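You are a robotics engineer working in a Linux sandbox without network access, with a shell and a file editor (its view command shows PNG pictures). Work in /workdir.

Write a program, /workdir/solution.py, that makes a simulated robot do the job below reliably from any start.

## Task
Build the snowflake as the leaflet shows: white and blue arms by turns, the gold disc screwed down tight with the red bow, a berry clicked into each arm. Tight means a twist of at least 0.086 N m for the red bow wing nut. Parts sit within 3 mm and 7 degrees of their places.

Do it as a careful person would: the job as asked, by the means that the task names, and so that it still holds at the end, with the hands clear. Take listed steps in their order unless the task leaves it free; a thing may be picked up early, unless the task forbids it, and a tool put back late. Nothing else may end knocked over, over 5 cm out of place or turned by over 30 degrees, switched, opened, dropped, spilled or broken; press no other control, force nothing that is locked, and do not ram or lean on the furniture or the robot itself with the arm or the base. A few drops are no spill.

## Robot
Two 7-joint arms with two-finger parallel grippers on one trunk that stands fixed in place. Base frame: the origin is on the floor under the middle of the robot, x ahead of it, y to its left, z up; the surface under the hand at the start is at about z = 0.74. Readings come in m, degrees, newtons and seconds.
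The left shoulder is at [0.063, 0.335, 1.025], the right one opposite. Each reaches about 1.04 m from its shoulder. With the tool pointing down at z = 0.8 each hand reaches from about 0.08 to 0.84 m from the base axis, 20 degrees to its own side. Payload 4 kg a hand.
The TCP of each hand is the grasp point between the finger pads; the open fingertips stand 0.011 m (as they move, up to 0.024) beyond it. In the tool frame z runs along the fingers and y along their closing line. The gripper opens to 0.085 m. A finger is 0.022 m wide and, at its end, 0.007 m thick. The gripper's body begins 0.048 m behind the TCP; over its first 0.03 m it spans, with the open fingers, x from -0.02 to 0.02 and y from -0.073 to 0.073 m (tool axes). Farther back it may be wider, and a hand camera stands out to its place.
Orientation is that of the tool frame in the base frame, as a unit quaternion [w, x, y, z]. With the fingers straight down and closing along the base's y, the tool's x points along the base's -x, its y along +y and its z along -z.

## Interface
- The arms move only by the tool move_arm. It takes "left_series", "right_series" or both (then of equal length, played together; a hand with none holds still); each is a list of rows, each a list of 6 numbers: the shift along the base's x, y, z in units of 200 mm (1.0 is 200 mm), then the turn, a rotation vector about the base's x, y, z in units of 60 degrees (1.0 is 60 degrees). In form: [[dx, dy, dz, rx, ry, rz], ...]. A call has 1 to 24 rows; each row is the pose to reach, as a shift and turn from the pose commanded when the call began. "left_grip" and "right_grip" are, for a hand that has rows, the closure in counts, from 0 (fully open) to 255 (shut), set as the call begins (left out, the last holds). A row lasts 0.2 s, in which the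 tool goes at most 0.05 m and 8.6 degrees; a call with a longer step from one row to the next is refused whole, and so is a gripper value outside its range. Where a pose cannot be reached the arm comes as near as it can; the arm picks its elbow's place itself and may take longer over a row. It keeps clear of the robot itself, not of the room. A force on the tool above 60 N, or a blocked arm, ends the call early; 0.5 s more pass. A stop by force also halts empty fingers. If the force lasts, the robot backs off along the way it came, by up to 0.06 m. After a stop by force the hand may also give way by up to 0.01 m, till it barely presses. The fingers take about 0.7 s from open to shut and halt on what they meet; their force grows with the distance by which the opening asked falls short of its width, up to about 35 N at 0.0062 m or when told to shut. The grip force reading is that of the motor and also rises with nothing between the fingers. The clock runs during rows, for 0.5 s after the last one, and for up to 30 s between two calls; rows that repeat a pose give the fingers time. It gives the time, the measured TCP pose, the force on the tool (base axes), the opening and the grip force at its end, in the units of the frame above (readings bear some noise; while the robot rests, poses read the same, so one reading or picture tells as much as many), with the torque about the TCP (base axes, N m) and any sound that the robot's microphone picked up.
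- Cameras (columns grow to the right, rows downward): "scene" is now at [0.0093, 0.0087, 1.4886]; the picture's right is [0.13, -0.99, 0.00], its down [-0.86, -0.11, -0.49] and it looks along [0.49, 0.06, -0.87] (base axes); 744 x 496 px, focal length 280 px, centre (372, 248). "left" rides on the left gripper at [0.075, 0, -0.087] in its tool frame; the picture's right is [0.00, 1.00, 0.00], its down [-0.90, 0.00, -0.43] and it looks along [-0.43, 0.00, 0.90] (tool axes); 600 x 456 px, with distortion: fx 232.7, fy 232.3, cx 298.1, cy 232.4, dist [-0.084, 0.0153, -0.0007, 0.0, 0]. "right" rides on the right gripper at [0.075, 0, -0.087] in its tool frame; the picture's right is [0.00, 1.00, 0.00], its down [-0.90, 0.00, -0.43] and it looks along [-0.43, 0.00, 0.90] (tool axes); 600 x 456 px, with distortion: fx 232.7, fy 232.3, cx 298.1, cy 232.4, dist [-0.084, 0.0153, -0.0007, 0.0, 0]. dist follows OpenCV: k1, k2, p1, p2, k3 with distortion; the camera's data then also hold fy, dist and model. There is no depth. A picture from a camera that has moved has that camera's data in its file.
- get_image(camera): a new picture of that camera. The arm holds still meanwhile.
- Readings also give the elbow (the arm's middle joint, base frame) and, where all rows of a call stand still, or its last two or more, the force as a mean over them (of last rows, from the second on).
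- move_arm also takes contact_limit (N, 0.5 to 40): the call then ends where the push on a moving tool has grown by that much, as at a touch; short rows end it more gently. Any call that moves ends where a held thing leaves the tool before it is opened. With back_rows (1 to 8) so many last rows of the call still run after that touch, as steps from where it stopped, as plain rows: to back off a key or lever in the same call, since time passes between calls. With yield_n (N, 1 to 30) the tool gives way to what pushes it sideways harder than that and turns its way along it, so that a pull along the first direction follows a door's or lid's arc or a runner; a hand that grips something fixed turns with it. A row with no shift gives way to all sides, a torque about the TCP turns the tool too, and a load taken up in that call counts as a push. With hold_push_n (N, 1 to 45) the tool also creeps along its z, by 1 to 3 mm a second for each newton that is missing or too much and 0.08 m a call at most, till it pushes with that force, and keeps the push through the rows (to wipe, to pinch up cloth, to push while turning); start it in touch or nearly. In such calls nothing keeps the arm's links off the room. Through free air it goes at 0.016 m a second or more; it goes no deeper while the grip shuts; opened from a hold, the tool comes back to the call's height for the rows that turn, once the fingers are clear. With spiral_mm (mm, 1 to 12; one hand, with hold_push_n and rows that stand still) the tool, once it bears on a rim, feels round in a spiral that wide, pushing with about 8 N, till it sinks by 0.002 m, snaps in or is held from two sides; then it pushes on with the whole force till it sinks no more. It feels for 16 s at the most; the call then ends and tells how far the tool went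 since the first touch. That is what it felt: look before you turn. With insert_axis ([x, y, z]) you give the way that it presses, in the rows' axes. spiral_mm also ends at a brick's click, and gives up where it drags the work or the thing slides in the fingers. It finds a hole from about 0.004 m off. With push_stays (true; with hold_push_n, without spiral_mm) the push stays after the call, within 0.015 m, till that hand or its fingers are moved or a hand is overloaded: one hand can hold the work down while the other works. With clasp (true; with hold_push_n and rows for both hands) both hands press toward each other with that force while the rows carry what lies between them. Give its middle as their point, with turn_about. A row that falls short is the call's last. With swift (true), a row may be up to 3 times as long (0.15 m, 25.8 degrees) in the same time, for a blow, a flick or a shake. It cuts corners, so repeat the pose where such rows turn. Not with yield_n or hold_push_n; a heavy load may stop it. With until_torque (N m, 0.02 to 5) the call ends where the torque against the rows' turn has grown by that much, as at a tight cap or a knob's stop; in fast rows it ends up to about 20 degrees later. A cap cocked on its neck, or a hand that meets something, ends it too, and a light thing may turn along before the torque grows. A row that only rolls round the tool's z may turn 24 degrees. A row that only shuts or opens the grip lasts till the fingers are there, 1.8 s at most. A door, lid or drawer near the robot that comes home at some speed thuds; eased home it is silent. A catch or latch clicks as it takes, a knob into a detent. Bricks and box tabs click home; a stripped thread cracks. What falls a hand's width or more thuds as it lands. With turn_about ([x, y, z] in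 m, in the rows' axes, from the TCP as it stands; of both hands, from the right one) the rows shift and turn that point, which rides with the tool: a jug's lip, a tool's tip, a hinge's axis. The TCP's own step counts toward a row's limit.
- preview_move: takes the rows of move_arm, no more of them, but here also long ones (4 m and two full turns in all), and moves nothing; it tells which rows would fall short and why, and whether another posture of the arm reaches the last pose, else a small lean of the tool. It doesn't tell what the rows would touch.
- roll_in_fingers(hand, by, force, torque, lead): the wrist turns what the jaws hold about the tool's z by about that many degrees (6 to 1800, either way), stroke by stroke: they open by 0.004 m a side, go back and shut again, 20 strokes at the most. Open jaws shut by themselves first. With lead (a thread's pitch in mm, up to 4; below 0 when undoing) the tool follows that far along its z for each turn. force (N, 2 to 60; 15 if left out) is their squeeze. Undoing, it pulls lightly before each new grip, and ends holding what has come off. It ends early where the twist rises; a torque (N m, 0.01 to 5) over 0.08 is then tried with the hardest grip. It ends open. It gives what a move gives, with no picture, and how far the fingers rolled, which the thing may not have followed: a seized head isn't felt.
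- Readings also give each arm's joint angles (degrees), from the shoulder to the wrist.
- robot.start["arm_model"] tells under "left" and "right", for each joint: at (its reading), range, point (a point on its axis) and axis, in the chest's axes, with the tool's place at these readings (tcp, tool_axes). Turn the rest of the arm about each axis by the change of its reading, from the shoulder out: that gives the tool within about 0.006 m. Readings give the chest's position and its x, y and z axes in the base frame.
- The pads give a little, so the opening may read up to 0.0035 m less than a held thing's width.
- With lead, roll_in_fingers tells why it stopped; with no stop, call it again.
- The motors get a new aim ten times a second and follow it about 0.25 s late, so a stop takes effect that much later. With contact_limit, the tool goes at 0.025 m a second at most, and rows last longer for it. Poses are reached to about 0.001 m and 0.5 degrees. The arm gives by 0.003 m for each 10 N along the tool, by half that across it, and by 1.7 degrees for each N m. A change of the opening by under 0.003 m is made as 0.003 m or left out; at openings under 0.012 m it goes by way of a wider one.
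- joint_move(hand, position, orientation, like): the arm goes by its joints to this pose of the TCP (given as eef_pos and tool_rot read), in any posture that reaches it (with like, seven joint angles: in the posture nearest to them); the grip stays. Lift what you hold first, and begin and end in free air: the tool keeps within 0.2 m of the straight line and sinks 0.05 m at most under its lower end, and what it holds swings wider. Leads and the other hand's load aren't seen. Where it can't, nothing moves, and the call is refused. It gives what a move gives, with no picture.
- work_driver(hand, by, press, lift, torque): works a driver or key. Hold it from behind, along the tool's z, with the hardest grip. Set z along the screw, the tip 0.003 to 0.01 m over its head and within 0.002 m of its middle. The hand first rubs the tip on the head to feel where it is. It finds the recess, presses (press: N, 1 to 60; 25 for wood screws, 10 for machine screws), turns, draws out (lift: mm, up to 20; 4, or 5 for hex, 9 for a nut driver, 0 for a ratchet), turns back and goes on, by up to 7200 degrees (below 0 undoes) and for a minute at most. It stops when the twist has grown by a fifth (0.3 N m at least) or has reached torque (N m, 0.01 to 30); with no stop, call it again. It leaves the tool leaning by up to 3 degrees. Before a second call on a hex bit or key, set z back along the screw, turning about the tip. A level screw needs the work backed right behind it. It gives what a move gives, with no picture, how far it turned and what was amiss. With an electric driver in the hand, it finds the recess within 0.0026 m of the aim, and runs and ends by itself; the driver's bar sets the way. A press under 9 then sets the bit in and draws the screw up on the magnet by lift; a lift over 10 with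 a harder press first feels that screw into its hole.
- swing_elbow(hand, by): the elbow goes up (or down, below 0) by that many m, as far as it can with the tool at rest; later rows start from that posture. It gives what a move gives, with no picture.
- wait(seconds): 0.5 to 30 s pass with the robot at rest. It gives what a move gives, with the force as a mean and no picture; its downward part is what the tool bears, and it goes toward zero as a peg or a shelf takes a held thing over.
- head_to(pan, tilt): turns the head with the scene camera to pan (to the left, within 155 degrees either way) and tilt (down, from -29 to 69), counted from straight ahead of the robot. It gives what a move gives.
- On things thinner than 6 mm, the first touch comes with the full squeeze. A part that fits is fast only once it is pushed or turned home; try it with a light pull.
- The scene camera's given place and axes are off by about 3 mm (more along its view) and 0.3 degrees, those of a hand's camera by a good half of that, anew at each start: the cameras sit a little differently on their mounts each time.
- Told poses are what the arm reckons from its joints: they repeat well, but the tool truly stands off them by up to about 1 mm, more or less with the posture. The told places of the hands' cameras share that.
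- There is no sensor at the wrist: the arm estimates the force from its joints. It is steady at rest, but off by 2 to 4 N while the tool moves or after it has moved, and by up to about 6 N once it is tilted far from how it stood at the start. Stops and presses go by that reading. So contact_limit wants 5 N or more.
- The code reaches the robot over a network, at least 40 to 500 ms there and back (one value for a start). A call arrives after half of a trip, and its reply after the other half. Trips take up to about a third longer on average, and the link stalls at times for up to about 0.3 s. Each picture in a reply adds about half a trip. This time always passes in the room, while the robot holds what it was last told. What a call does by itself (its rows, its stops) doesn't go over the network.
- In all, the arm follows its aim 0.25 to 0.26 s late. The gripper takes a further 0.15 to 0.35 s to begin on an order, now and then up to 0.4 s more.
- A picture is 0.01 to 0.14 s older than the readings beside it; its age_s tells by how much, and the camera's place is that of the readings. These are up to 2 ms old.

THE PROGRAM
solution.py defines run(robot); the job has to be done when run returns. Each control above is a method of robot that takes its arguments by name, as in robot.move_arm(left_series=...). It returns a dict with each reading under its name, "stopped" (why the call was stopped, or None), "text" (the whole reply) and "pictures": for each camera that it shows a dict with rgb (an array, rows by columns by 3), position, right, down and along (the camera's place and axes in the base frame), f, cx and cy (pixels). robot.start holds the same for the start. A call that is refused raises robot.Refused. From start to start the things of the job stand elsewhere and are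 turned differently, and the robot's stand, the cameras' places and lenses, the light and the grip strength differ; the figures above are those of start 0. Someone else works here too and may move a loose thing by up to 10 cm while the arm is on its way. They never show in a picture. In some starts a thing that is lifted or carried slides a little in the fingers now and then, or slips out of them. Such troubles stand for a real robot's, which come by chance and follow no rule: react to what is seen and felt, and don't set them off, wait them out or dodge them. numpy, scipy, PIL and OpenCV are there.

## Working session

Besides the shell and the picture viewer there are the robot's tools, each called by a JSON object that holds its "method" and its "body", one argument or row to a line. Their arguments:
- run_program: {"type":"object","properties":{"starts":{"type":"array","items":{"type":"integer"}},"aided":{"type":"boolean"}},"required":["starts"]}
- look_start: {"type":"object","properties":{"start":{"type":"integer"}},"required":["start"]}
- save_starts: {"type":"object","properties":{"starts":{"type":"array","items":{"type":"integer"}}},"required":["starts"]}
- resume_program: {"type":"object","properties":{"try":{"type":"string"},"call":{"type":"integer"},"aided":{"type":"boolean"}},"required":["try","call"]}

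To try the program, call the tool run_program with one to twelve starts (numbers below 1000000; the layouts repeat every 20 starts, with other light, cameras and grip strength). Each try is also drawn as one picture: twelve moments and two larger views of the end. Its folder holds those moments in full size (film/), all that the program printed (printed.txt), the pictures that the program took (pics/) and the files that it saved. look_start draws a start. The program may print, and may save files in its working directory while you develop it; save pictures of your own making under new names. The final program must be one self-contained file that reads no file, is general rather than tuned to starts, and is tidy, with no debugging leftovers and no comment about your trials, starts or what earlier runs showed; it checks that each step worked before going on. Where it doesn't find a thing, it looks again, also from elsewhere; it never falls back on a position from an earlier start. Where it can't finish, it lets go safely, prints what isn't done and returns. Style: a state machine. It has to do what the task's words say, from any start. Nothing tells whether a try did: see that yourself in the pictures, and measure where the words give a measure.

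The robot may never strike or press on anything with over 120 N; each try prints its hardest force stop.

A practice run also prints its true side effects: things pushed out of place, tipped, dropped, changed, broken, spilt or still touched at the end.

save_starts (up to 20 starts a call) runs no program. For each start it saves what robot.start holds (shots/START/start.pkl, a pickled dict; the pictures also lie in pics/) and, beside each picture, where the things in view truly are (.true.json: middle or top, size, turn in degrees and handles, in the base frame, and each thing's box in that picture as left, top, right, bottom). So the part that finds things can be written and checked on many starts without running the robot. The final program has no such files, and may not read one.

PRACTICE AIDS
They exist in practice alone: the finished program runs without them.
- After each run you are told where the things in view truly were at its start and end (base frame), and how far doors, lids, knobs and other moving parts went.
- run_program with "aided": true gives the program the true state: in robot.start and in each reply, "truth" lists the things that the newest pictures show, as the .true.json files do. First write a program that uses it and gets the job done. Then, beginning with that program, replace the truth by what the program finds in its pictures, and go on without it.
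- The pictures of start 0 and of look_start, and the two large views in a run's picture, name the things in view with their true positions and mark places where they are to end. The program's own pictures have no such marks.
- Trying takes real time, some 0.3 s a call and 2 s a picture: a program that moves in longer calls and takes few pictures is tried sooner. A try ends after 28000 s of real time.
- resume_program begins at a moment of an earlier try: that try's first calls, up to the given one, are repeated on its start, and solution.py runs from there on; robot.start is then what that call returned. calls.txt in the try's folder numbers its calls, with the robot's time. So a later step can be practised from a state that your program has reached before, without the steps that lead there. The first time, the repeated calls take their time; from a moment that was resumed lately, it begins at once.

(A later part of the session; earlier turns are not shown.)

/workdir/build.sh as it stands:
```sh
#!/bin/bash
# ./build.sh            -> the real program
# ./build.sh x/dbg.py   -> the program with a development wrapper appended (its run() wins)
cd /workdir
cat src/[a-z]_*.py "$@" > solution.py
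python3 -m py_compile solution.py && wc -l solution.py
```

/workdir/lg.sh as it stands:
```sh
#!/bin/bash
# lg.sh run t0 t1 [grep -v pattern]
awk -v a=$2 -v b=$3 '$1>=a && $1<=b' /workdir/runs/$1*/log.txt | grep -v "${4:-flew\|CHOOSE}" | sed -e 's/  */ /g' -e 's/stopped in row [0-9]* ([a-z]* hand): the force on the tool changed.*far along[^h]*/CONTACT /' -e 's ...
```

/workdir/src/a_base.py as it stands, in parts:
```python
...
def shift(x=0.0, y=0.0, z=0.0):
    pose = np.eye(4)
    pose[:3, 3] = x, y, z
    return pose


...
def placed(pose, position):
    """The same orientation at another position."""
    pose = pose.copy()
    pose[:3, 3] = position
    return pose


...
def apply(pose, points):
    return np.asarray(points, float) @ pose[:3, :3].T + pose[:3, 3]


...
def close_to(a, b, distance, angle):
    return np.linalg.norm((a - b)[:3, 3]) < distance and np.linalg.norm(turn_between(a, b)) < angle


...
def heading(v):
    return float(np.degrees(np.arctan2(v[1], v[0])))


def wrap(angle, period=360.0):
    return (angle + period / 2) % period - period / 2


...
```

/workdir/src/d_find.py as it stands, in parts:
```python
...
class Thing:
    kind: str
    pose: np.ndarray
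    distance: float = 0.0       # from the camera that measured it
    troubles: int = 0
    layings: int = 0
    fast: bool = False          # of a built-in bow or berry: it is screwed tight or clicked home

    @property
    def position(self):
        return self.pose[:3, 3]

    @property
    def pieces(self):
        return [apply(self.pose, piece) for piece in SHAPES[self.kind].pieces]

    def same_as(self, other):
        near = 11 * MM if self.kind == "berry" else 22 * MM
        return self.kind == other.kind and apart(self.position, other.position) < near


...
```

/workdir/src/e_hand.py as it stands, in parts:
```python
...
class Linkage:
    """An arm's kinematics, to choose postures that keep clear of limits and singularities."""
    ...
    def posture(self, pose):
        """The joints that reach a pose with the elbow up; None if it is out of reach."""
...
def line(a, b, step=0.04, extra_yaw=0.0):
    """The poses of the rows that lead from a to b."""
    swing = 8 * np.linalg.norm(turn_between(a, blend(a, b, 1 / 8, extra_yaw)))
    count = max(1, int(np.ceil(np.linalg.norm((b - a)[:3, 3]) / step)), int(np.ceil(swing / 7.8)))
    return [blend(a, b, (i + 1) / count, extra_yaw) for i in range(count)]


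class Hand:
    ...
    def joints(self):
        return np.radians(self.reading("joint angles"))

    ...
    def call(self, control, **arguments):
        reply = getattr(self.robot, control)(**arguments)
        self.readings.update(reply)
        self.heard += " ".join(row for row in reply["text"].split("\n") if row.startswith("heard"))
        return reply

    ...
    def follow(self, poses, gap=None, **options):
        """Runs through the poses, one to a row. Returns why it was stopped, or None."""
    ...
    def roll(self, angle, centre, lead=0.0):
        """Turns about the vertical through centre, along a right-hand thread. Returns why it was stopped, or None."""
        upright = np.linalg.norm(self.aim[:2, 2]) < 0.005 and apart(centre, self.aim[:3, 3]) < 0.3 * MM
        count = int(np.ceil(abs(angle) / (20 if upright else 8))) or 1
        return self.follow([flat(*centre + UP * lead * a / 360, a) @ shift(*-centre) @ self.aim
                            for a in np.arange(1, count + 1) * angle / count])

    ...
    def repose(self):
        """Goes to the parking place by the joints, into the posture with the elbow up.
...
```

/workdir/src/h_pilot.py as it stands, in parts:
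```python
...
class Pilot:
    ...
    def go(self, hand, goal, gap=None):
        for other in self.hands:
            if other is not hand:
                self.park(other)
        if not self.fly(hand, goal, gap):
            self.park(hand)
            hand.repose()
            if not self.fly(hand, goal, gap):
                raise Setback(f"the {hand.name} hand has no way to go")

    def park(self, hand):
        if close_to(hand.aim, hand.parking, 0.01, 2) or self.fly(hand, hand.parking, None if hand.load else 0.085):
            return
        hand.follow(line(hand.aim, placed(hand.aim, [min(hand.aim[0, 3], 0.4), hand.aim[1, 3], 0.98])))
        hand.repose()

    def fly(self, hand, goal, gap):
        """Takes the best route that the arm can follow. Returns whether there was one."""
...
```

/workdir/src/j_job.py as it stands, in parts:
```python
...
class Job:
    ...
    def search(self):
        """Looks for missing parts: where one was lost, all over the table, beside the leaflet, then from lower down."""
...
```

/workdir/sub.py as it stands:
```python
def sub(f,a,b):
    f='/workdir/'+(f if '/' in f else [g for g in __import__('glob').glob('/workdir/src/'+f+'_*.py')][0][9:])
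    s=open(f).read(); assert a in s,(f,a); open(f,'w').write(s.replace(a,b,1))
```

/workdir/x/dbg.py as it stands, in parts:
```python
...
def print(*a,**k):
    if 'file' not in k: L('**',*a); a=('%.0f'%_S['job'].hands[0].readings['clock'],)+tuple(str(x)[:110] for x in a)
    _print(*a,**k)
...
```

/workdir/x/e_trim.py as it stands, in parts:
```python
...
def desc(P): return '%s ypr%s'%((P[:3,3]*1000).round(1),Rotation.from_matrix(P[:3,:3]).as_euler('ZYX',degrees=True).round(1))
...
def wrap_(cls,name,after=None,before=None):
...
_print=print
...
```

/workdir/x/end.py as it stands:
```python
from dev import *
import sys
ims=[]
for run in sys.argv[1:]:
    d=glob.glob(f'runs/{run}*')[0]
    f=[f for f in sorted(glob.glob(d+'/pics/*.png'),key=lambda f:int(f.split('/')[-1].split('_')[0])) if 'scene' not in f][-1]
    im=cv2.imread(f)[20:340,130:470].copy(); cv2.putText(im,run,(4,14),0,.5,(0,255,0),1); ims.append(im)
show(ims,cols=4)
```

```bash
cd /workdir && sed -n 54,70p runs/045_start180*/calls.txt | cut -c1-200; ls runs | tail -15; cat x/mk_trim.py; cat x/b1.py | head -40; grep "flew left" runs/045_start180*/log.txt | sed -e 's/  */ /g' | head -20 | cut -c1-150
```

```text
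54 90.4 s move_arm
55 91.9 s move_arm
56 92.0 s get_image
57 92.4 s preview_move
58 92.5 s preview_move
59 94.0 s swing_elbow
60 94.1 s preview_move
61 94.2 s preview_move
62 94.4 s preview_move
63 96.9 s move_arm
64 97.2 s preview_move
65 97.3 s preview_move
66 102.7 s move_arm
67 104.0 s move_arm
68 106.2 s move_arm
69 107.1 s move_arm
70 107.2 s get_image
044_start174
044_start175
044_start176
045_start169
045_start177
045_start178
045_start179
045_start180
045_start181
045_start182
045_start183
045_start184
045_start185
045_start186
045_start187
import sys; sys.path.insert(0,'/workdir')
from dev import *
run=sys.argv[1]; V=views(run); B=bench_of(run); me={}
for i in range(len(V)-1,0,-1):
    d=pickle.load(open(glob.glob(f'/workdir/runs/{run}*')[0]+'/views.pkl','rb'))[i] if len(me)<2 else None
    if d is None: break
    if d['name'] not in me:
        v=V[i]; p=json.load(open(v.file[:-4]+'.json')); me[v.name]=(v.tool[:3,:3].T@(np.array(p['position'])-v.eye)).tolist()
open('/workdir/x/e_trim.py','w').write(open('/workdir/x/dbg.py').read()+f'''
def run(robot):
    st=dict(robot.start); st['pictures']={{n:robot.get_image(camera=n)['pictures'][n] for n in ('left','right')}}
    R=Counting(robot); R.start=st
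    j=Job(R); _S['job']=j
    for h in j.hands: h.mount_error=np.array({me}[h.name])
    board=np.array({B.board.tolist()}); b=Bench(board,board@shift(z=HUB_TOP),board@np.array({B.leaflet.tolist()}))
    j.bench=j.pilot.bench=b; j.skills=Skills(b,j.pilot); j.calibrated=True
    for k in range(6): b.built['arm',k]=Thing(['white','blue'][k%2],b.slot(k))
    for kind in ('disc','bow','berry'):
        for key,p in b.homes(kind).items(): b.built[key]=Thing(kind,p,fast=True)
    try:
        exec(BODY,dict(globals(),j=j,b=b,R=R))
    except Exception: _print(traceback.format_exc()[-900:])
    pickle.dump(_S['views'],open('views.pkl','wb')); pickle.dump(_S.get('truths'),open('truths.pkl','wb'))
BODY={open(sys.argv[2]).read()!r}
''')
print(me)
del b.built['berry',5]
j.locate=lambda:State.CHOOSE
j.run()
 7.2 flew left [ 359.8 450.3 1000.2] ypr[ 0.2 0. 179.9] [ -3. 5. 21. 110. -2. 65. 25.]
 23.3 flew left [376.3 5.4 830. ] ypr[-126.4 -0.3 180. ] [ 35. 36. -16. 102. 13. 44. 69.]
 28.0 flew left [376. 5.5 829.7] ypr[-46.7 0.1 179.7] [ 50. 35. 6. 103. -6. 43. 6.]
 32.6 flew left [375.8 5.2 830. ] ypr[ 33.7 -0.1 -179.8] [ 64. 37. 28. 103. -23. 46. -59.]
 36.3 flew left [ 289.3 121.4 1018.9] ypr[ 0.2 -10.1 179.9] [ 81. -4. 30. 116. 11. 61. -56.]
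 41.1 flew left [ 379.5 331.2 1019. ] ypr[ 0.2 -10. 179.9] [ 73. -12. 63. 117. 14. 59. -16.]
 45.7 flew left [ 359.8 450.2 1000. ] ypr[ -0. -0.2 -179.9] [ 88. -16. 98. 112. 18. 67. 3.]
 77.3 flew left [365.1 386.4 822.4] ypr[ 6.5 -0.5 180. ] [130. -31. 132. 131. 43. 34. -38.]
 81.7 flew left [364.9 386.4 822.5] ypr[ 61.7 -0.3 179.8] [140. -26. 147. 131. 30. 30. -78.]
 85.6 flew left [362.3 386.5 800.4] ypr[ 6.4 0.2 -179.9] [133. -34. 136. 132. 48. 31. -42.]
 94.0 flew left [362.3 387.3 822.4] ypr[ 6.7 0.1 -179.9] [140. -26. 148. 131. 29. 30. -22.]
 96.9 flew left [ 359.9 449.8 1000. ] ypr[ -0. 0.2 179.9] [109. -7. 130. 111. 6. 65. 19.]
 111.8 flew left [267.8 97.9 885.9] ypr[-140.8 0.6 -179.4] [175. -26. 114. 126. 34. 47. 57.]
 117.5 flew left [ 360. 449.7 1000.2] ypr[ 0.1 0. 179.7] [109. -6. 130. 111. 5. 65. 19.]
 132.2 flew left [270.7 100.1 887.6] ypr[-139.4 0.2 179.5] [175. -26. 115. 125. 32. 48. 59.]
 137.7 flew left [ 359.4 450.5 1000.5] ypr[ 0.1 -0.2 180. ] [103. -7. 124. 112. 6. 65. 18.]
 153.9 flew left [269.4 95.8 885.3] ypr[-142. -0.3 -179.2] [174. -27. 113. 126. 34. 47. 59.]
 159.8 flew left [ 359.8 450.3 1000.2] ypr[ 0.1 -0.2 180. ] [108. -6. 129. 112. 5. 64. 19.]
 166.7 flew left [ 291. -165.6 807. ] ypr[-30. -0.3 179.9] [ 83. 49. 33. 84. -30. 55. -12.]
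 174.8 flew left [ 291.2 -164.4 823.6] ypr[ -30. -0.7 -179.8] [ 84. 48. 34. 84. -30. 57. -13.]
```

```bash
cd /workdir && cat > x/b2.py <<'E'
h=j.hands[0]
def jm(goal,like):
    try:
        r=h.call("joint_move",hand=h.name,position=goal[:3,3].tolist(),orientation=np.roll(Rotation.from_matrix(goal[:3,:3]).as_quat(),1).tolist(),like=like)
        h.aim=h.pose
        _print('ok',np.degrees(h.joints).round(),desc(h.pose),r['text'][:200])
    except R.Refused as e: _print('refused',str(e)[:400])
_print(np.degrees(h.joints).round(),np.degrees(h.linkage.limits).round().tolist())
for x,y,z in ((.36,.45,1.0),(.42,.45,1.0),(.48,.45,1.0),(.48,.45,1.05)):
    g=placed(h.parking,[x,y,z]); q=np.degrees(h.linkage.posture(g)).tolist(); _print(np.round(q))
    jm(g,q)
E
./py x/mk_trim.py 045_start180 x/b2.py && ./build.sh x/e_trim.py
```

```text
{'left': [0.001096108144139934, -0.0024899260346144545, -0.002472931416196008], 'right': [0.0008882726399393117, -0.0009226156805846374, -0.0011953713974696895]}
2381 solution.py
```

{"method": "resume_program", "body": {
  "try": "045_start180",
  "call": 63
}}

```text
start 180: the program ran to its end; ended at 98 s after 6 calls; force stops 0; side effects: flake arm is still touched; picture: runs/046_start180/film.png
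truly, at the start (base frame, m): white snowflake arm middle [0.359, 0.387, 0.749], turned 97.0 degrees; blue snowflake arm middle [0.359, 0.235, 0.758], turned -90.0 degrees; white snowflake arm middle [0.359, 0.165, 0.758], turned -90.0 degrees; blue snowflake arm middle [0.346, -0.116, 0.758], turned -147.0 degrees; white snowflake arm middle [0.36, -0.235, 0.758], turned -90.0 degrees; blue snowflake arm middle [0.318, -0.332, 0.758], turned -173.0 degrees; gold cover disc middle [0.48, -0.19, 0.756], turned -90.0 degrees; red berry peg middle [0.463, 0.376, 0.746], turned 86.0 degrees; red berry peg middle [0.502, 0.276, 0.757], turned 70.0 degrees; red berry peg middle [0.58, 0.321, 0.746], turned -148.0 degrees; red berry peg middle [0.476, -0.054, 0.757], turned -78.0 degrees; red berry peg middle [0.416, -0.078, 0.757], turned 156.0 degrees; red berry peg middle [0.478, 0.175, 0.765], turned -90.0 degrees; red bow wing nut middle [0.501, -0.264, 0.756], turned 73.0 degrees; snowflake hub middle [0.378, 0.0, 0.769], turned -90.0 degrees; snowflake work board middle [0.388, 0.0, 0.751], turned -90.0 degrees
truly, at the end (base frame, m): white snowflake arm middle [0.356, 0.45, 0.976], turned 90.0 degrees; blue snowflake arm middle [0.359, 0.235, 0.758], turned -90.0 degrees; white snowflake arm middle [0.359, 0.165, 0.758], turned -90.0 degrees; blue snowflake arm middle [0.346, -0.116, 0.758], turned -147.0 degrees; white snowflake arm middle [0.36, -0.235, 0.758], turned -90.0 degrees; blue snowflake arm middle [0.318, -0.332, 0.758], turned -173.0 degrees; gold cover disc middle [0.48, -0.19, 0.756], turned -90.0 degrees; red berry peg middle [0.463, 0.376, 0.746], turned 86.0 degrees; red berry peg middle [0.502, 0.276, 0.757], turned 70.0 degrees; red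 berry peg middle [0.58, 0.321, 0.746], turned -148.0 degrees; red berry peg middle [0.476, -0.054, 0.757], turned -78.0 degrees; red berry peg middle [0.416, -0.078, 0.757], turned 156.0 degrees; red berry peg middle [0.478, 0.175, 0.765], turned -90.0 degrees; red bow wing nut middle [0.501, -0.264, 0.756], turned 73.0 degrees
[109.  -7. 130. 111.   6.  65.  19.] [[-175.0, 175.0], [-126.0, 126.0], [-175.0, 175.0], [2.0, 145.0], [-175.0, 175.0], [-117.0, 117.0], [-175.0, 175.0]]
[-21.   5.   0. 111.   0.  65.  21.]
refused it found no way there; nothing moved
[-18.  12.   0. 102.   0.  66.  18.]
refused it found no way there; nothing moved
[-15.  19.   0.  92.   0.  69.  15.]
refused it found no way there; nothing moved
[-15.  17.   0.  85.   0.  78.  15.]
refused it found no way there; nothing moved
```

```bash
cd /workdir && grep -c joint_move runs/*/calls.txt | grep -v ":0" | tail -20; cat > x/b2.py <<'E'
h=j.hands[0]
def jm(goal,like):
    try:
        k={} if like is None else dict(like=like)
        r=h.call("joint_move",hand=h.name,position=goal[:3,3].tolist(),orientation=np.roll(Rotation.from_matrix(goal[:3,:3]).as_quat(),1).tolist(),**k)
        h.aim=h.pose
        _print('ok',np.degrees(h.joints).round(),desc(h.pose))
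    except R.Refused as e: _print('refused',str(e)[:400])
q0=np.degrees(h.joints)
g=h.parking
jm(g,q0.tolist())
for d in (30,60,90,110,130):
    q=q0.copy(); q[0]-=d; q[2]-=d; q[1]=np.interp(d,[0,130],[-7,5]); _print(d,q.round()); jm(g,q.tolist())
g=placed(h.parking,[.48,.45,1.05]); jm(g,None)
jm(g,np.degrees(h.linkage.posture(g)).tolist())
E
./py x/mk_trim.py 045_start180 x/b2.py && ./build.sh x/e_trim.py
```

```text
runs/019_start3/calls.txt:2
runs/019_start4/calls.txt:2
runs/019_start5/calls.txt:2
runs/019_start6/calls.txt:2
runs/020_start0/calls.txt:1
runs/020_start1/calls.txt:1
runs/020_start10/calls.txt:1
runs/020_start11/calls.txt:2
runs/020_start2/calls.txt:1
runs/020_start7/calls.txt:1
runs/022_start33/calls.txt:2
runs/024_start51/calls.txt:2
runs/028_start72/calls.txt:4
runs/028_start75/calls.txt:1
runs/029_start72/calls.txt:4
runs/030_start72/calls.txt:4
runs/031_start72/calls.txt:4
runs/032_start72/calls.txt:7
runs/044_start167/calls.txt:1
runs/044_start169/calls.txt:3
{'left': [0.001096108144139934, -0.0024899260346144545, -0.002472931416196008], 'right': [0.0008882726399393117, -0.0009226156805846374, -0.0011953713974696895]}
2381 solution.py
```

{"method": "resume_program", "body": {
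  "try": "045_start180",
  "call": 63
}}

```text
start 180: the program ran to its end; ended at 103 s after 10 calls; force stops 0; side effects: flake arm is still touched; picture: runs/047_start180/film.png
truly, at the start (base frame, m): white snowflake arm middle [0.359, 0.387, 0.749], turned 97.0 degrees; blue snowflake arm middle [0.359, 0.235, 0.758], turned -90.0 degrees; white snowflake arm middle [0.359, 0.165, 0.758], turned -90.0 degrees; blue snowflake arm middle [0.346, -0.116, 0.758], turned -147.0 degrees; white snowflake arm middle [0.36, -0.235, 0.758], turned -90.0 degrees; blue snowflake arm middle [0.318, -0.332, 0.758], turned -173.0 degrees; gold cover disc middle [0.48, -0.19, 0.756], turned -90.0 degrees; red berry peg middle [0.463, 0.376, 0.746], turned 86.0 degrees; red berry peg middle [0.502, 0.276, 0.757], turned 70.0 degrees; red berry peg middle [0.58, 0.321, 0.746], turned -148.0 degrees; red berry peg middle [0.476, -0.054, 0.757], turned -78.0 degrees; red berry peg middle [0.416, -0.078, 0.757], turned 156.0 degrees; red berry peg middle [0.478, 0.175, 0.765], turned -90.0 degrees; red bow wing nut middle [0.501, -0.264, 0.756], turned 73.0 degrees; snowflake hub middle [0.378, 0.0, 0.769], turned -90.0 degrees; snowflake work board middle [0.388, 0.0, 0.751], turned -90.0 degrees
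truly, at the end (base frame, m): white snowflake arm middle [0.477, 0.45, 1.026], turned 90.0 degrees; blue snowflake arm middle [0.359, 0.235, 0.758], turned -90.0 degrees; white snowflake arm middle [0.359, 0.165, 0.758], turned -90.0 degrees; blue snowflake arm middle [0.346, -0.116, 0.758], turned -147.0 degrees; white snowflake arm middle [0.36, -0.235, 0.758], turned -90.0 degrees; blue snowflake arm middle [0.318, -0.332, 0.758], turned -173.0 degrees; gold cover disc middle [0.48, -0.19, 0.756], turned -90.0 degrees; red berry peg middle [0.463, 0.376, 0.746], turned 86.0 degrees; red berry peg middle [0.502, 0.276, 0.757], turned 70.0 degrees; red berry peg middle [0.58, 0.321, 0.746], turned -148.0 degrees; red berry peg middle [0.476, -0.054, 0.757], turned -78.0 degrees; red berry peg middle [0.416, -0.078, 0.757], turned 156.0 degrees; red berry peg middle [0.478, 0.175, 0.765], turned -90.0 degrees; red bow wing nut middle [0.501, -0.264, 0.756], turned 73.0 degrees
ok [107.  -7. 127. 111.   6.  65.  18.] [ 360.   449.9 1000.2] ypr[  0.    0.2 180. ]
30 [ 79.  -4. 100. 111.   6.  65.  19.]
ok [ 90. -15. 100. 112.  16.  67.   5.] [360.3 450.3 999.8] ypr[  0.    0.1 180. ]
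60 [ 49.  -1.  70. 111.   6.  65.  19.]
refused it found no way there; nothing moved
90 [ 19.   1.  40. 111.   6.  65.  19.]
refused it found no way there; nothing moved
110 [ -1.   3.  20. 111.   6.  65.  19.]
refused it found no way there; nothing moved
130 [-21.   5.   0. 111.   6.  65.  19.]
refused it found no way there; nothing moved
ok [121. -28. 116.  86.  25.  82.  -6.] [ 480.3  449.7 1049.8] ypr[  0.    0.  179.9]
refused it found no way there; nothing moved
```

```bash
cd /workdir && cp -r src old/src_045 && cat > x/p16.py <<'E'
import sys; sys.path.insert(0,'/workdir')
from sub import sub
sub('e','''        A wrist that is bent the wrong way is first swung up through its straight line.
        """
        goal, wrist = self.parking, apply(self.parking, [0, 0, -Linkage.WRIST])
        if self.joints[5] * self.linkage.signs[5] < 0 and close_to(self.aim, goal, 0.01, 2):
''','''        A shoulder that faces the wrong way comes round as the elbow is raised with the hand drawn in.
        A wrist that is bent the wrong way is first swung up through its straight line.
        """
        goal, wrist = self.parking, apply(self.parking, [0, 0, -Linkage.WRIST])
        parked = close_to(self.aim, goal, 0.01, 2)
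        if parked and abs(self.joints[0] - self.linkage.posture(goal)[0]) > np.radians(70):
            self.follow(line(self.aim, shift(-0.11, -0.04 * self.side) @ goal))
            self.call("swing_elbow", hand=self.name, by=0.3)
            self.follow(line(self.aim, goal))
        if parked and self.joints[5] * self.linkage.signs[5] < 0:
''')
E
python3 x/p16.py; cat > x/b2.py <<'E'
h=j.hands[0]
wrap_(Hand,'call',lambda r,h,c,**k:_print(c,np.degrees(h.joints).round(),desc(h.pose),r.get('stopped')))
_print(np.degrees(h.joints).round(),np.degrees(h.linkage.posture(h.parking)).round())
h.aim=h.parking
h.repose()
E
./py x/mk_trim.py 045_start180 x/b2.py && ./build.sh x/e_trim.py
```

```text
{'left': [0.001096108144139934, -0.0024899260346144545, -0.002472931416196008], 'right': [0.0008882726399393117, -0.0009226156805846374, -0.0011953713974696895]}
2387 solution.py
```

{"method": "resume_program", "body": {
  "try": "045_start180",
  "call": 63
}}

```text
start 180: the program ran to its end; ended at 102 s after 6 calls; force stops 0; side effects: flake arm is still touched; picture: runs/048_start180/film.png
truly, at the start (base frame, m): white snowflake arm middle [0.359, 0.387, 0.749], turned 97.0 degrees; blue snowflake arm middle [0.359, 0.235, 0.758], turned -90.0 degrees; white snowflake arm middle [0.359, 0.165, 0.758], turned -90.0 degrees; blue snowflake arm middle [0.346, -0.116, 0.758], turned -147.0 degrees; white snowflake arm middle [0.36, -0.235, 0.758], turned -90.0 degrees; blue snowflake arm middle [0.318, -0.332, 0.758], turned -173.0 degrees; gold cover disc middle [0.48, -0.19, 0.756], turned -90.0 degrees; red berry peg middle [0.463, 0.376, 0.746], turned 86.0 degrees; red berry peg middle [0.502, 0.276, 0.757], turned 70.0 degrees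; red berry peg middle [0.58, 0.321, 0.746], turned -148.0 degrees; red berry peg middle [0.476, -0.054, 0.757], turned -78.0 degrees; red berry peg middle [0.416, -0.078, 0.757], turned 156.0 degrees; red berry peg middle [0.478, 0.175, 0.765], turned -90.0 degrees; red bow wing nut middle [0.501, -0.264, 0.756], turned 73.0 degrees; snowflake hub middle [0.378, 0.0, 0.769], turned -90.0 degrees; snowflake work board middle [0.388, 0.0, 0.751], turned -90.0 degrees
truly, at the end (base frame, m): white snowflake arm middle [0.355, 0.45, 0.976], turned 90.0 degrees; blue snowflake arm middle [0.359, 0.235, 0.758], turned -90.0 degrees; white snowflake arm middle [0.359, 0.165, 0.758], turned -90.0 degrees; blue snowflake arm middle [0.346, -0.116, 0.758], turned -147.0 degrees; white snowflake arm middle [0.36, -0.235, 0.758], turned -90.0 degrees; blue snowflake arm middle [0.318, -0.332, 0.758], turned -173.0 degrees; gold cover disc middle [0.48, -0.19, 0.756], turned -90.0 degrees; red berry peg middle [0.463, 0.376, 0.746], turned 86.0 degrees; red berry peg middle [0.502, 0.276, 0.757], turned 70.0 degrees; red berry peg middle [0.58, 0.321, 0.746], turned -148.0 degrees; red berry peg middle [0.476, -0.054, 0.757], turned -78.0 degrees; red berry peg middle [0.416, -0.078, 0.757], turned 156.0 degrees; red berry peg middle [0.478, 0.175, 0.765], turned -90.0 degrees; red bow wing nut middle [0.501, -0.264, 0.756], turned 73.0 degrees
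[109.  -7. 130. 111.   6.  65.  19.] [-21.   5.   0. 111.   0.  65.  21.]
move_arm [107.  17. 148. 126. -10.  68.  46.] [ 249.8  409.5 1000.2] ypr[  0.   -0.1 180. ] None
swing_elbow [121.  14. 158. 126.  -6.  67.  39.] [250.4 409.8 999.9] ypr[ -0.    0.2 179.9] None
move_arm [120.  -6. 143. 111.   4.  65.  21.] [ 359.   449.7 1000. ] ypr[ -0.    0.2 179.9] None
```

```bash
cd /workdir && cat > x/p17.py <<'E'
import sys; sys.path.insert(0,'/workdir')
from sub import sub
sub('e','''        A shoulder that faces the wrong way comes round as the elbow is raised with the hand drawn in.
''','''        A shoulder that faces the wrong way comes round as the hand is drawn in with the elbow low, and it is raised.
''')
sub('e','''            self.follow(line(self.aim, shift(-0.11, -0.04 * self.side) @ goal))
            self.call("swing_elbow", hand=self.name, by=0.3)
            self.follow(line(self.aim, goal))
''','''            for by, pose in ((-0.05, shift(-0.11, -0.04 * self.side) @ goal), (0.3, goal)):
                self.call("swing_elbow", hand=self.name, by=by)
                self.follow(line(self.aim, pose))
''')
E
python3 x/p17.py; ./py x/mk_trim.py 045_start180 x/b2.py && ./build.sh x/e_trim.py
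```

```text
{'left': [0.001096108144139934, -0.0024899260346144545, -0.002472931416196008], 'right': [0.0008882726399393117, -0.0009226156805846374, -0.0011953713974696895]}
2387 solution.py
```

{"method": "resume_program", "body": {
  "try": "045_start180",
  "call": 63
}}

```text
start 180: the program ran to its end; ended at 107 s after 7 calls; force stops 0; side effects: flake arm is still touched; picture: runs/049_start180/film.png
truly, at the start (base frame, m): white snowflake arm middle [0.359, 0.387, 0.749], turned 97.0 degrees; blue snowflake arm middle [0.359, 0.235, 0.758], turned -90.0 degrees; white snowflake arm middle [0.359, 0.165, 0.758], turned -90.0 degrees; blue snowflake arm middle [0.346, -0.116, 0.758], turned -147.0 degrees; white snowflake arm middle [0.36, -0.235, 0.758], turned -90.0 degrees; blue snowflake arm middle [0.318, -0.332, 0.758], turned -173.0 degrees; gold cover disc middle [0.48, -0.19, 0.756], turned -90.0 degrees; red berry peg middle [0.463, 0.376, 0.746], turned 86.0 degrees; red berry peg middle [0.502, 0.276, 0.757], turned 70.0 degrees; red berry peg middle [0.58, 0.321, 0.746], turned -148.0 degrees; red berry peg middle [0.476, -0.054, 0.757], turned -78.0 degrees; red berry peg middle [0.416, -0.078, 0.757], turned 156.0 degrees; red berry peg middle [0.478, 0.175, 0.765], turned -90.0 degrees; red bow wing nut middle [0.501, -0.264, 0.756], turned 73.0 degrees; snowflake hub middle [0.378, 0.0, 0.769], turned -90.0 degrees; snowflake work board middle [0.388, 0.0, 0.751], turned -90.0 degrees
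truly, at the end (base frame, m): white snowflake arm middle [0.356, 0.45, 0.976], turned 90.0 degrees; blue snowflake arm middle [0.359, 0.235, 0.758], turned -90.0 degrees; white snowflake arm middle [0.359, 0.165, 0.758], turned -90.0 degrees; blue snowflake arm middle [0.346, -0.116, 0.758], turned -147.0 degrees; white snowflake arm middle [0.36, -0.235, 0.758], turned -90.0 degrees; blue snowflake arm middle [0.318, -0.332, 0.758], turned -173.0 degrees; gold cover disc middle [0.48, -0.19, 0.756], turned -90.0 degrees; red berry peg middle [0.463, 0.376, 0.746], turned 86.0 degrees; red berry peg middle [0.502, 0.276, 0.757], turned 70.0 degrees; red berry peg middle [0.58, 0.321, 0.746], turned -148.0 degrees; red berry peg middle [0.476, -0.054, 0.757], turned -78.0 degrees; red berry peg middle [0.416, -0.078, 0.757], turned 156.0 degrees; red berry peg middle [0.478, 0.175, 0.765], turned -90.0 degrees; red bow wing nut middle [0.501, -0.264, 0.756], turned 73.0 degrees
[109.  -7. 130. 111.   6.  65.  19.] [-21.   5.   0. 111.   0.  65.  21.]
swing_elbow [ 89. -28.  86. 111.  29.  73. -13.] [ 360.1  450.  1000.1] ypr[ -0.    0.2 179.9] None
move_arm [ 62. -31.  53. 126.  25.  75. -21.] [ 250.2  409.9 1000.2] ypr[  -0.    -0.1 -179.9] None
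swing_elbow [ 16. -14.  31. 126.   8.  67.  10.] [250.2 409.6 999.9] ypr[ -0.    0.2 179.9] None
move_arm [ 14.   6.  39. 110.  -4.  66.  27.] [360.6 450.2 999.9] ypr[ -0.    0.5 179.9] None
joint_move [-20.   5.   2. 110.  -0.  65.  22.] [359.9 450.2 999.9] ypr[ -0.    0.1 179.9] None
```

```bash
cd /workdir && cat > x/q20.py <<'E'
import re,glob,numpy as np,collections
from scipy.spatial.transform import Rotation as Ro
C=collections.Counter(); H=[]
for f in sorted(glob.glob('/workdir/runs/0[34]*/log.txt')):
    for l in open(f):
        m=re.search(r'flew (\w+) \[(.*?)\] ypr\[(.*?)\] \[(.*?)\]',l)
        if not m: continue
        p=np.array(m[2].split(),float)/1e3; R=Ro.from_euler('ZYX',np.array(m[3].split(),float),degrees=True).as_matrix(); q=np.array(m[4].split(),float)
        w=p-0.3095*R[:,2]-[0.063,0.335*(1 if m[1]=='left' else -1),1.025]
        d=abs(q[0]+np.degrees(np.arctan2(w[1],w[0]))); H.append(d)
        if d>90: C[f.split('/')[-2],m[1]]+=1
print(np.histogram(H,[0,30,50,70,90,110,130,360])); print(C)
E
./py x/q20.py
```

```text
(array([5461, 1285,  826,  669,  534,  342,  330]), array([  0,  30,  50,  70,  90, 110, 130, 360]))
Counter({('044_start169', 'right'): 157, ('039_start140', 'right'): 39, ('033_start104', 'right'): 34, ('036_start124', 'right'): 29, ('036_start123', 'right'): 28, ('042_start163', 'right'): 28, ('042_start170', 'right'): 27, ('035_start100', 'right'): 26, ('036_start143', 'right'): 26, ('039_start144', 'right'): 25, ('033_start109', 'right'): 24, ('039_start152', 'right'): 24, ('045_start184', 'right'): 24, ('036_start120', 'right'): 23, ('039_start149', 'right'): 23, ('044_start172', 'right'): 23, ('045_start179', 'right'): 22, ('033_start92', 'right'): 21, ('035_start100', 'left'): 21, ('042_start160', 'right'): 21, ('045_start169',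 'right'): 21, ('045_start183', 'right'): 21, ('036_start130', 'right'): 19, ('039_start150', 'right'): 19, ('042_start159', 'right'): 18, ('044_start167', 'right'): 18, ('042_start154', 'right'): 17, ('044_start164', 'right'): 17, ('044_start174', 'right'): 17, ('036_start135', 'right'): 16, ('045_start180', 'right'): 15, ('044_start173', 'right'): 14, ('045_start185', 'right'): 14, ('042_start153', 'right'): 13, ('044_start165', 'right'): 13, ('033_start99', 'right'): 12, ('036_start134', 'right'): 12, ('039_start145', 'right'): 12, ('044_start175', 'right'): 12, ('045_start180', 'left'): 12, ('045_start186', 'right'): 12, ('033_start95', 'right'): 11, ('036_start125', 'right'): 10, ('039_start142', 'right'): 10, ('042_start162', 'right'): 10, ('045_start187', 'right'): 10, ('033_start100', 'right'): 9, ('033_start111', 'right'): 9, ('042_start156', 'right'): 9, ('045_start177', 'right'): 9, ('033_start106', 'right'): 8, ('036_start138', 'right'): 8, ('042_start157', 'right'): 8, ('044_start171', 'right'): 8, ('033_start96', 'right'): 7, ('039_start145', 'left'): 7, ('039_start147', 'right'): 7, ('042_start155', 'right'): 7, ('045_start178', 'right'): 7, ('045_start185', 'left'): 7, ('036_start126', 'right'): 6, ('038_start138', 'right'): 6, ('039_start151', 'right'): 6, ('044_start176', 'right'): 6, ('033_start107', 'right'): 5, ('039_start146', 'right'): 5, ('044_start168', 'right'): 5, ('033_start102', 'right'): 4, ('036_start137', 'right'): 4, ('039_start141', 'right'): 4, ('044_start166', 'right'): 4, ('033_start108', 'right'): 3, ('039_start148', 'right'): 3, ('042_start158', 'right'): 3, ('033_start100', 'left'): 2, ('036_start125', 'left'): 2, ('045_start182', 'right'): 2, ('036_start138', 'left'): 1, ('038_start138', 'left'): 1, ('039_start149', 'left'): 1, ('042_start160',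 'left'): 1, ('044_start174', 'left'): 1, ('045_start181', 'right'): 1})
```

```bash
cd /workdir && sed -i "s/d=abs(q\[0\]+np.degrees/d=abs(q[0]+(1 if m[1]=='left' else -1)*np.degrees/" x/q20.py && ./py x/q20.py
```

```text
(array([8337,  854,  143,    4,   19,   21,   69]), array([  0,  30,  50,  70,  90, 110, 130, 360]))
Counter({('044_start169', 'right'): 53, ('035_start100', 'left'): 21, ('045_start180', 'left'): 12, ('039_start145', 'left'): 7, ('045_start185', 'left'): 7, ('033_start100', 'left'): 2, ('036_start125', 'left'): 2, ('036_start138', 'left'): 1, ('038_start138', 'left'): 1, ('039_start149', 'left'): 1, ('042_start160', 'left'): 1, ('044_start174', 'left'): 1})
```

```bash
cd /workdir && cat > x/p18.py <<'E'
import sys; sys.path.insert(0,'/workdir')
from sub import sub
sub('e','''        if parked and abs(self.joints[0] - self.linkage.posture(goal)[0]) > np.radians(70):
''','''        if parked and self.twisted:
''')
sub('e','''        A shoulder that faces the wrong way comes round as the hand is drawn in with the elbow low, and it is raised.
''','''        A twisted shoulder comes round if the hand is drawn in with the elbow low, and goes out with it high.
''')
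sub('e','''    @property
    def parking(self):
''','''    @property
    def twisted(self):
        """Whether the shoulder faces away from the wrist, so that its first joint is soon at its end."""
        reach = apply(self.pose, [0, 0, -Linkage.WRIST]) - self.linkage.shoulder
        return abs(wrap(np.degrees(self.joints[0]) * self.linkage.signs[0] - heading(reach))) > 90

    @property
    def parking(self):
''')
sub('h','''        if not self.fly(hand, goal, gap):
            self.park(hand)
''','''        if hand.twisted or not self.fly(hand, goal, gap):
            self.park(hand)
''')
E
python3 x/p18.py; ./build.sh x/dbg.py; awk 'length>120' src/*.py; W=170 ./lg.sh 045_start185 0 2000 | grep -B12 -A6 "no way" | cut -c1-200
```

```text
2377 solution.py
 297.7 sink 20.1 of 19.5 [0.6 0.2 0.7] None 
 299.0 grip 57.0 -> 57.1 0.1
 300.5 look 53 call 199 left [414.1 -10.5 824. ] ypr[-59.7 0.1 -179.9] gap 0.0568
 300.5 seat ('arm', 5) [413.9 -10.5 767. ] ypr[-60. 0. 0.] m 1.00 seen 0.45
 300.5 sight ('arm', 5) [0.3 -0.1 0.5] ypr[0.1 -0.4 0.2] m 1.00 seen 1.00
 300.5 plan blue [281.4 -306.2 767.2] ypr[128.6 0.4 -0. ] d0.19 right cost 6.5 g2.9 key ('arm', 3) tool [284.4 -309.9 774.6] ypr[-51.4 13.6 -180. ] place [308.9 50.1 767.
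 300.5 APPROACH call 199 cpu 36
 309.3 look 54 call 204 right [283.8 -311.3 825.4] ypr[-51.4 13.8 179.7] gap 0.0531
 309.3 saw blu[281, -308, 767]t0 bow[389, -318, 754]t160 missing []
 314.6 look 55 call 207 right [284.8 -310.7 825.6] ypr[4.4 7.6 -168.9] gap 0.0531
 314.6 revised blue [280.6 -307.1 765.9] ypr[128.6 -0.3 -0.2] t0 m 0.96 [0.96 0.94]
 314.6 plan none
 314.6 ** approach: there is no way to take the blue arm
 314.6 RECOVER call 207 cpu 38
 316.4 look 56 call 209 right [284.5 -310.9 834.6] ypr[4.4 7.5 -168.9] gap 0.0531
 316.4 saw blu[282, -307, 767]t0 ber[401, -311, 759]t0 ber[377, -325, 748]t73 missing []
 316.4 plan blue [281.6 -307.3 767.2] ypr[128.7 -0. -0.5] d0.17 right cost 5.9 g2.9 key ('arm', 3) tool [284.6 -311.1 774.6] ypr[-51.2 14. -179.5] place [308.9 50.1 767. 
 316.4 APPROACH call 209 cpu 40
 321.6 look 57 call 212 right [284.3 -312.1 824.3] ypr[-51.1 14.3 -179.6] gap 0.0531
```

```bash
cd /workdir && ./py x/end.py 045_start179 045_start181 045_start177 045_start186 && cat x/jud.py
```

```text
import glob,pickle,sys,numpy as np
np.set_printoptions(precision=1,suppress=True,linewidth=200)
def things(T):
    if isinstance(T,dict):
        if 'things' in T: return T['things']
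        return [x for v in T.values() for x in things(v)]
    return list(T)
def rot(a): a=np.radians(a); return np.array([[np.cos(a),-np.sin(a)],[np.sin(a),np.cos(a)]])
def errs(T,hub,yaw,name,r):
    out=np.full((6,3),np.nan)
    for x in T:
        if name in x['name']:
            p=rot(-yaw)@(np.array(x['centre'][:2])-hub)*1e3
            if abs(np.hypot(*p)-r)>6: continue
            k=int(round(np.degrees(np.arctan2(p[1],p[0]))/60))%6
            out[k]=[*(rot(-60*k)@p-[r,0]),(x['yaw']+90-yaw-60*k+180)%360-180]
    return out
if __name__=='__main__':
  ALL=[]
  for pat in sys.argv[1:]:
    for d in sorted(glob.glob(f'/workdir/runs/{pat}*')):
        try: T0,T=map(things,pickle.load(open(d+'/truth.pkl','rb')))
        except Exception as e: print(d,e); continue
        TS=pickle.load(open(d+'/truths.pkl','rb'))
        hubs=[x for _,_,t in TS for x in things(t) if 'hub' in x['name']]+[x for x in T if 'hub' in x['name']]
        h0,h=hubs[0],hubs[-1]; hub=np.array(h['centre'][:2]); yaw=h['yaw']+90
        a=errs(T,hub,yaw,'arm',72.1); b=errs(T,hub,yaw,'berry',80.8)
        aa=errs(T,np.array(h0['centre'][:2]),0,'arm',72.1); ba=errs(T,np.array(h0['centre'][:2]),0,'berry',80.8)
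        m=lambda e:np.nanmax(np.hypot(e[:,0],e[:,1]))
        print(d.split('start')[1],'hub',(hub-h0['centre'][:2])*1e3,yaw,'y',a[:,1],'yaw',a[:,2],'max arm %.1f berry %.1f | abs arm %.1f berry %.1f'%(m(a),m(b),m(aa),m(ba)))
        ALL.append(a)
  A=np.vstack(ALL); print(np.nanmean(A,0),np.nanstd(A,0))
```

View /workdir/o.png

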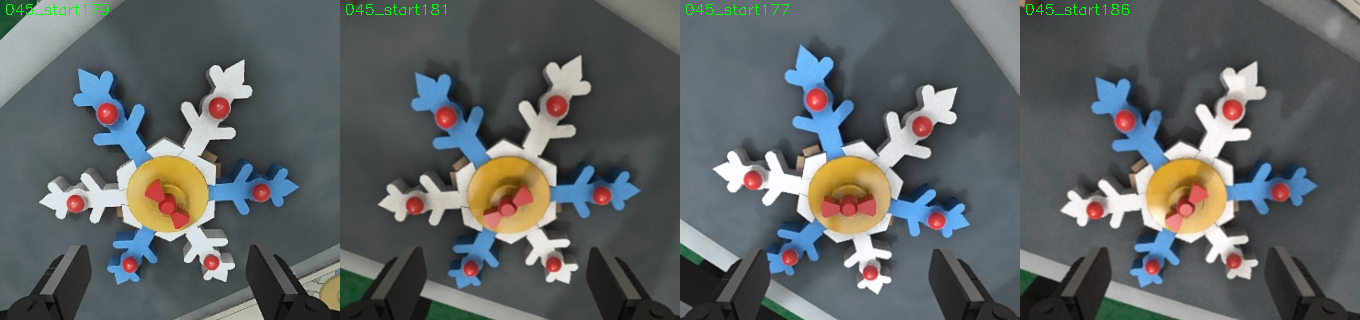

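```bash
cd /workdir && cat src/f_bench.py | sed -n 1,211p
```

```text
# ---------------------------------------------------------------- what is on the table

COUNTS = {"white": 3, "blue": 3, "disc": 1, "bow": 1, "berry": 6}      # in the leaflet's order
SLOTS = {"white": (0, 2, 4), "blue": (1, 3, 5)}
FASTENED = ("bow", "berry")
NAMES = {"white": "white arm", "blue": "blue arm", "disc": "gold disc", "bow": "red bow", "berry": "berry"}


def levelled(pose, kind, home):
    """A built-in part's pose without what is only the error of a fit: it lies flat, and mostly at its home's height."""
    return flat(*pose[:2, 3], (pose if kind in FASTENED else home)[2, 3], heading(pose[:3, 0]))


class Relief:
    """The heights of everything on the table, seen from above."""
    CELL = 1.5 * MM
    CORNER = np.array([0.0, -0.9])

    def __init__(self, ground=TABLE_Z):
        self.heights = np.full((800, 1200), ground, np.float32)

    def add(self, pieces, margin=0.0):
        for piece in pieces:
            widened = (piece[:, None, :2] + ring(margin, 0, 8)[:, :2]).reshape(-1, 2)
            hull = cv2.convexHull(np.round((widened - self.CORNER)[:, ::-1] / self.CELL).astype(np.int32))
            left, top, width, height = cv2.boundingRect(hull)
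            part = self.heights[max(top, 0):max(top + height, 0), max(left, 0):max(left + width, 0)]
            if part.size:
                layer = cv2.fillConvexPoly(np.zeros_like(part), hull - [max(left, 0), max(top, 0)], piece[:, 2].max())
                np.maximum(part, layer, out=part)
        return self

    def at(self, points):
        cells = np.round((points[..., :2] - self.CORNER) / self.CELL).astype(int)
        return self.heights[cells[..., 0].clip(0, 799), cells[..., 1].clip(0, 1199)]

    def room(self, points):
        """How high the lowest of these points stays over what lies under it."""
        return float((points[..., 2] - self.at(points)).min())


class Bench:
    """The board, the hub and the leaflet, the parts that are built in and those that lie loose."""
    LAYERS = {"hub": 0, "white": 1, "blue": 1, "disc": 2, "bow": 3, "berry": 3}

    def __init__(self, board, hub, leaflet):
        self.board, self.hub = board, hub
        self.leaflet = None if leaflet is None else inverse(board) @ leaflet
        self.leaflet_doubt = 15 * MM
        self.built = {}
        self.loose = []
        self.failed = []        # the plans that did not work out

    def over_rack(self, point):
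        x, y, _ = apply(inverse(self.board), point)
        return abs(x - np.mean(RACK_BOX[:2])) < 5 * MM and RACK_BOX[2] < y < RACK_BOX[3]

    def levels(self, point, radius):
        """The heights of the faces within a radius of a point on which a thing may lie."""
        def outside(limits):
            x, y, _ = apply(inverse(self.board), point)
            return max(limits[0] - x, x - limits[1], limits[2] - y, y - limits[3])

        top, from_hub = self.board[2, 3], apart(point, self.hub[:3, 3])
        flake = ARM_SEAT + 48 * MM if self.built else 48 * MM
        faces = [(top - BOARD_THICK, outside(BOARD_BOX) > -radius),
                 (top, outside(BOARD_BOX) < radius and outside(RACK_BOX) > -radius),
                 (top + RACK_TOP, outside(RACK_BOX) < radius),
                 (top + ARM_THICK, from_hub < flake + radius),
                 (top + ARM_THICK + DISC_HEIGHT, ("disc", 0) in self.built and from_hub < BOSS_WIDTH / 2 + radius)]
        return [height for height, near in faces if near]

    def slot(self, number):
        return self.hub @ turn("z", 60 * number) @ shift(ARM_SEAT, 0, ARM_THICK - HUB_TOP)

    def out_of_line(self, key):
        """How far a built-in arm stands to the left of its slot's line."""
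        return (inverse(self.slot(key[1])) @ self.built[key].pose)[1, 3]

    def berry_seats(self):
        return {("berry", number): apply(thing.pose, [ARM_HOLE, 0, BERRY_SEAT])
                for (part, number), thing in self.built.items() if part == "arm"}

    def homes(self, kind):
        """The free places of a kind of part in the snowflake, as poses by their keys."""
        if kind in SLOTS:
            homes = {("arm", number): self.slot(number) for number in SLOTS[kind]}
        elif kind == "berry":
            homes = {("berry", number): shift(*apply(self.slot(number), [ARM_HOLE, 0, BERRY_SEAT]))
                     for number in range(6)}
            homes.update({key: shift(*seat) for key, seat in self.berry_seats().items()})
        else:
            homes = {(kind, 0): self.hub @ shift(z=ARM_THICK - HUB_TOP + DISC_HEIGHT * (kind == "bow"))}
        return {key: pose for key, pose in homes.items() if key not in self.built}

    def adopt(self, thing):
        """Counts a thing as built in if it stands in a free place whose turn has come. Returns whether it does."""
        for key, home in self.homes(thing.kind).items():
            off = inverse(home) @ thing.pose
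            standing = apart(off[:3, 3], [0, 0]) < 3.5 * MM and tilt_of(off) < (3 if thing.kind in SLOTS else 12)
            low = -4 * MM < off[2, 3] < (9 * MM if thing.kind in FASTENED else 2 * MM)
            due = not any(self.wanted(kind) for kind in takewhile(lambda kind: kind != thing.kind, COUNTS))
            if standing and low and due and (thing.kind not in SLOTS or abs(heading(off[:3, 0])) < 6):
                self.built[key] = Thing(thing.kind, levelled(thing.pose, thing.kind, home))
                return True
        return False

    def leaflet_pieces(self):
        """The leaflet; if it was not found, all the room behind the board counts as taken."""
        if self.leaflet is None:
            return [apply(self.board, box(0.21, 0.5, -0.4, 0.4, -BOARD_THICK, LEAFLET_SIZE[2]))]
        return [apply(self.board @ self.leaflet, piece) for piece in LEAFLET.pieces]

    def in_leaflet(self, points):
        """Which points lie in an open side of the leaflet's stand."""
        if self.leaflet is None:
            return np.zeros(len(points), bool)
        depth, width, height = LEAFLET_SIZE
        x, y, z = apply(shift(depth / 2) @ inverse(self.board @ self.leaflet), points).T
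        behind_card = x > z * LEAFLET_LEAN / height + 3 * MM + self.leaflet_doubt
        return behind_card & (x < LEAFLET_LEAN) & (abs(abs(y) - width / 2 + 30 * MM) < 34 * MM + self.leaflet_doubt)

    def relief(self, margin, without=None):
        """The heights with every thing widened by a margin."""
        relief = Relief().add(self.leaflet_pieces(), margin + self.leaflet_doubt)
        relief.add([apply(self.board, piece) for piece in BOARD.pieces], margin)
        relief.add([apply(self.hub, piece) for piece in HUB.pieces], margin)
        for thing in self.loose + list(self.built.values()):
            if thing is not without:
                relief.add(thing.pieces, margin)
        return relief

    def hidden(self, view, held=None):
        """The mask of where a picture is not searched: the fingers, the leaflet, what is held or fastened."""
        printed = self.leaflet_pieces() if self.leaflet is None else [apply(self.board @ self.leaflet, LEAFLET.card)]
        leaflet = surface(printed, 15 * MM)
        leaflet = leaflet[unit(leaflet - view.eye) @ view.axes[:, 2] > 0.4]
        known = [thing for thing in self.built.values() if thing.kind in FASTENED] + [held] * bool(held)
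        return view.fingers | view.cover([leaflet] + [piece for thing in known for piece in thing.pieces], 3)

    def revise(self, thing, views):
        """Measures a loose thing in pictures from different sides."""
        seen = Finder(self, views, [self.hidden(view) for view in views]).again(thing)
        if seen.good(0.5, 0.4):
            thing.pose = seen.pose
            if self.adopt(thing):
                self.loose.remove(thing)

    def observe(self, view, held=None):
        """Brings the loose things up to date with a picture. Returns those that it shows."""
        hidden = self.hidden(view, held)
        found = [new for new in Finder(self, [view], [hidden]).all()
                 if not any(new.same_as(old) for old in self.built.values()) and not self.adopt(new)]
        for old in list(self.loose):
            twin = next((new for new in found if new.same_as(old)), None)
            counted_twice = twin in self.loose
            if counted_twice or twin is None and self.plain_to_see(old, view, hidden):
                self.loose.remove(old)
            elif twin is not None:
                if twin.distance < 1.25 * old.distance or twin.distance < NEAR:
                    old.pose, old.distance = twin.pose, twin.distance
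                found[found.index(twin)] = old
        self.loose = found + [old for old in self.loose if old not in found]
        for kind in COUNTS:
            wanted = self.wanted(kind) - bool(held and held.kind == kind)
            for doubtful in sorted(self.of_kind(kind), key=lambda thing: thing.distance)[wanted and wanted + 2:]:
                self.loose.remove(doubtful)
        return [thing for thing in found if thing in self.loose]

    def plain_to_see(self, thing, view, hidden):
        sight = unit(thing.position - view.eye)
        near_enough = np.linalg.norm(thing.position - view.eye) < max(NEAR, 1.1 * thing.distance)
        in_sight = view.shows(view.project(np.vstack(thing.pieces)), hidden, 12).all()
        return near_enough and sight[2] < -0.7 and in_sight

    def forget_around(self, thing):
        """Forgets a thing's neighbours, so that they count only if they are seen again."""
        self.loose = [other for other in self.loose if other is thing or apart(other.position, thing.position) > 0.08]

    def of_kind(self, kind):
        return [thing for thing in self.loose if thing.kind == kind]

    def wanted(self, kind):
        """How many parts of a kind have still to be built in."""
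        return COUNTS[kind] - sum(thing.kind == kind for thing in self.built.values())

    def missing(self):
        """The kinds of which a part is neither built in nor known to lie somewhere."""
        return [kind for kind in COUNTS if len(self.of_kind(kind)) < self.wanted(kind)]

    def measure(self, view, kind, pose, slack, held=None):
        """Fits a part of the snowflake, leaving out what lies over it."""
        above = [thing for thing in self.built.values() if self.LAYERS[thing.kind] > self.LAYERS[kind]]
        hidden = view.fingers | view.cover([piece for thing in above + [held] if thing for piece in thing.pieces])
        shape = SHAPES.get(kind) or (HUB.rim() if len(self.built) > 3 else HUB)
        return fit([view], AnyColour(shape) if kind == "disc" else shape, pose, slack, hidden=[hidden])

    def update_leaflet(self, view):
        """Once the leaflet has been measured from close by, the hands may go nearer to it."""
        if self.leaflet is not None:
            leaflet = fit([view], LEAFLET, self.board @ self.leaflet, (6, 6, 0.3, 0.1, 0.1, 1), (12, 8, 4, 2.5, 1.5))
            if leaflet.good(0.8, 0.08):
                self.leaflet, self.leaflet_doubt = inverse(self.board) @ leaflet.pose, 1 * MM

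    def update_hub(self, view, held=None):
        """The hub has some play on the board."""
        hub = self.measure(view, "hub", self.hub, (1.5, 1.5, 0.1, 0.1, 0.1, 2), held)
        if hub.good(0.6, 0.2):
            self.hub = flat(*hub.pose[:2, 3], self.hub[2, 3], heading(hub.pose[:3, 0]))
```

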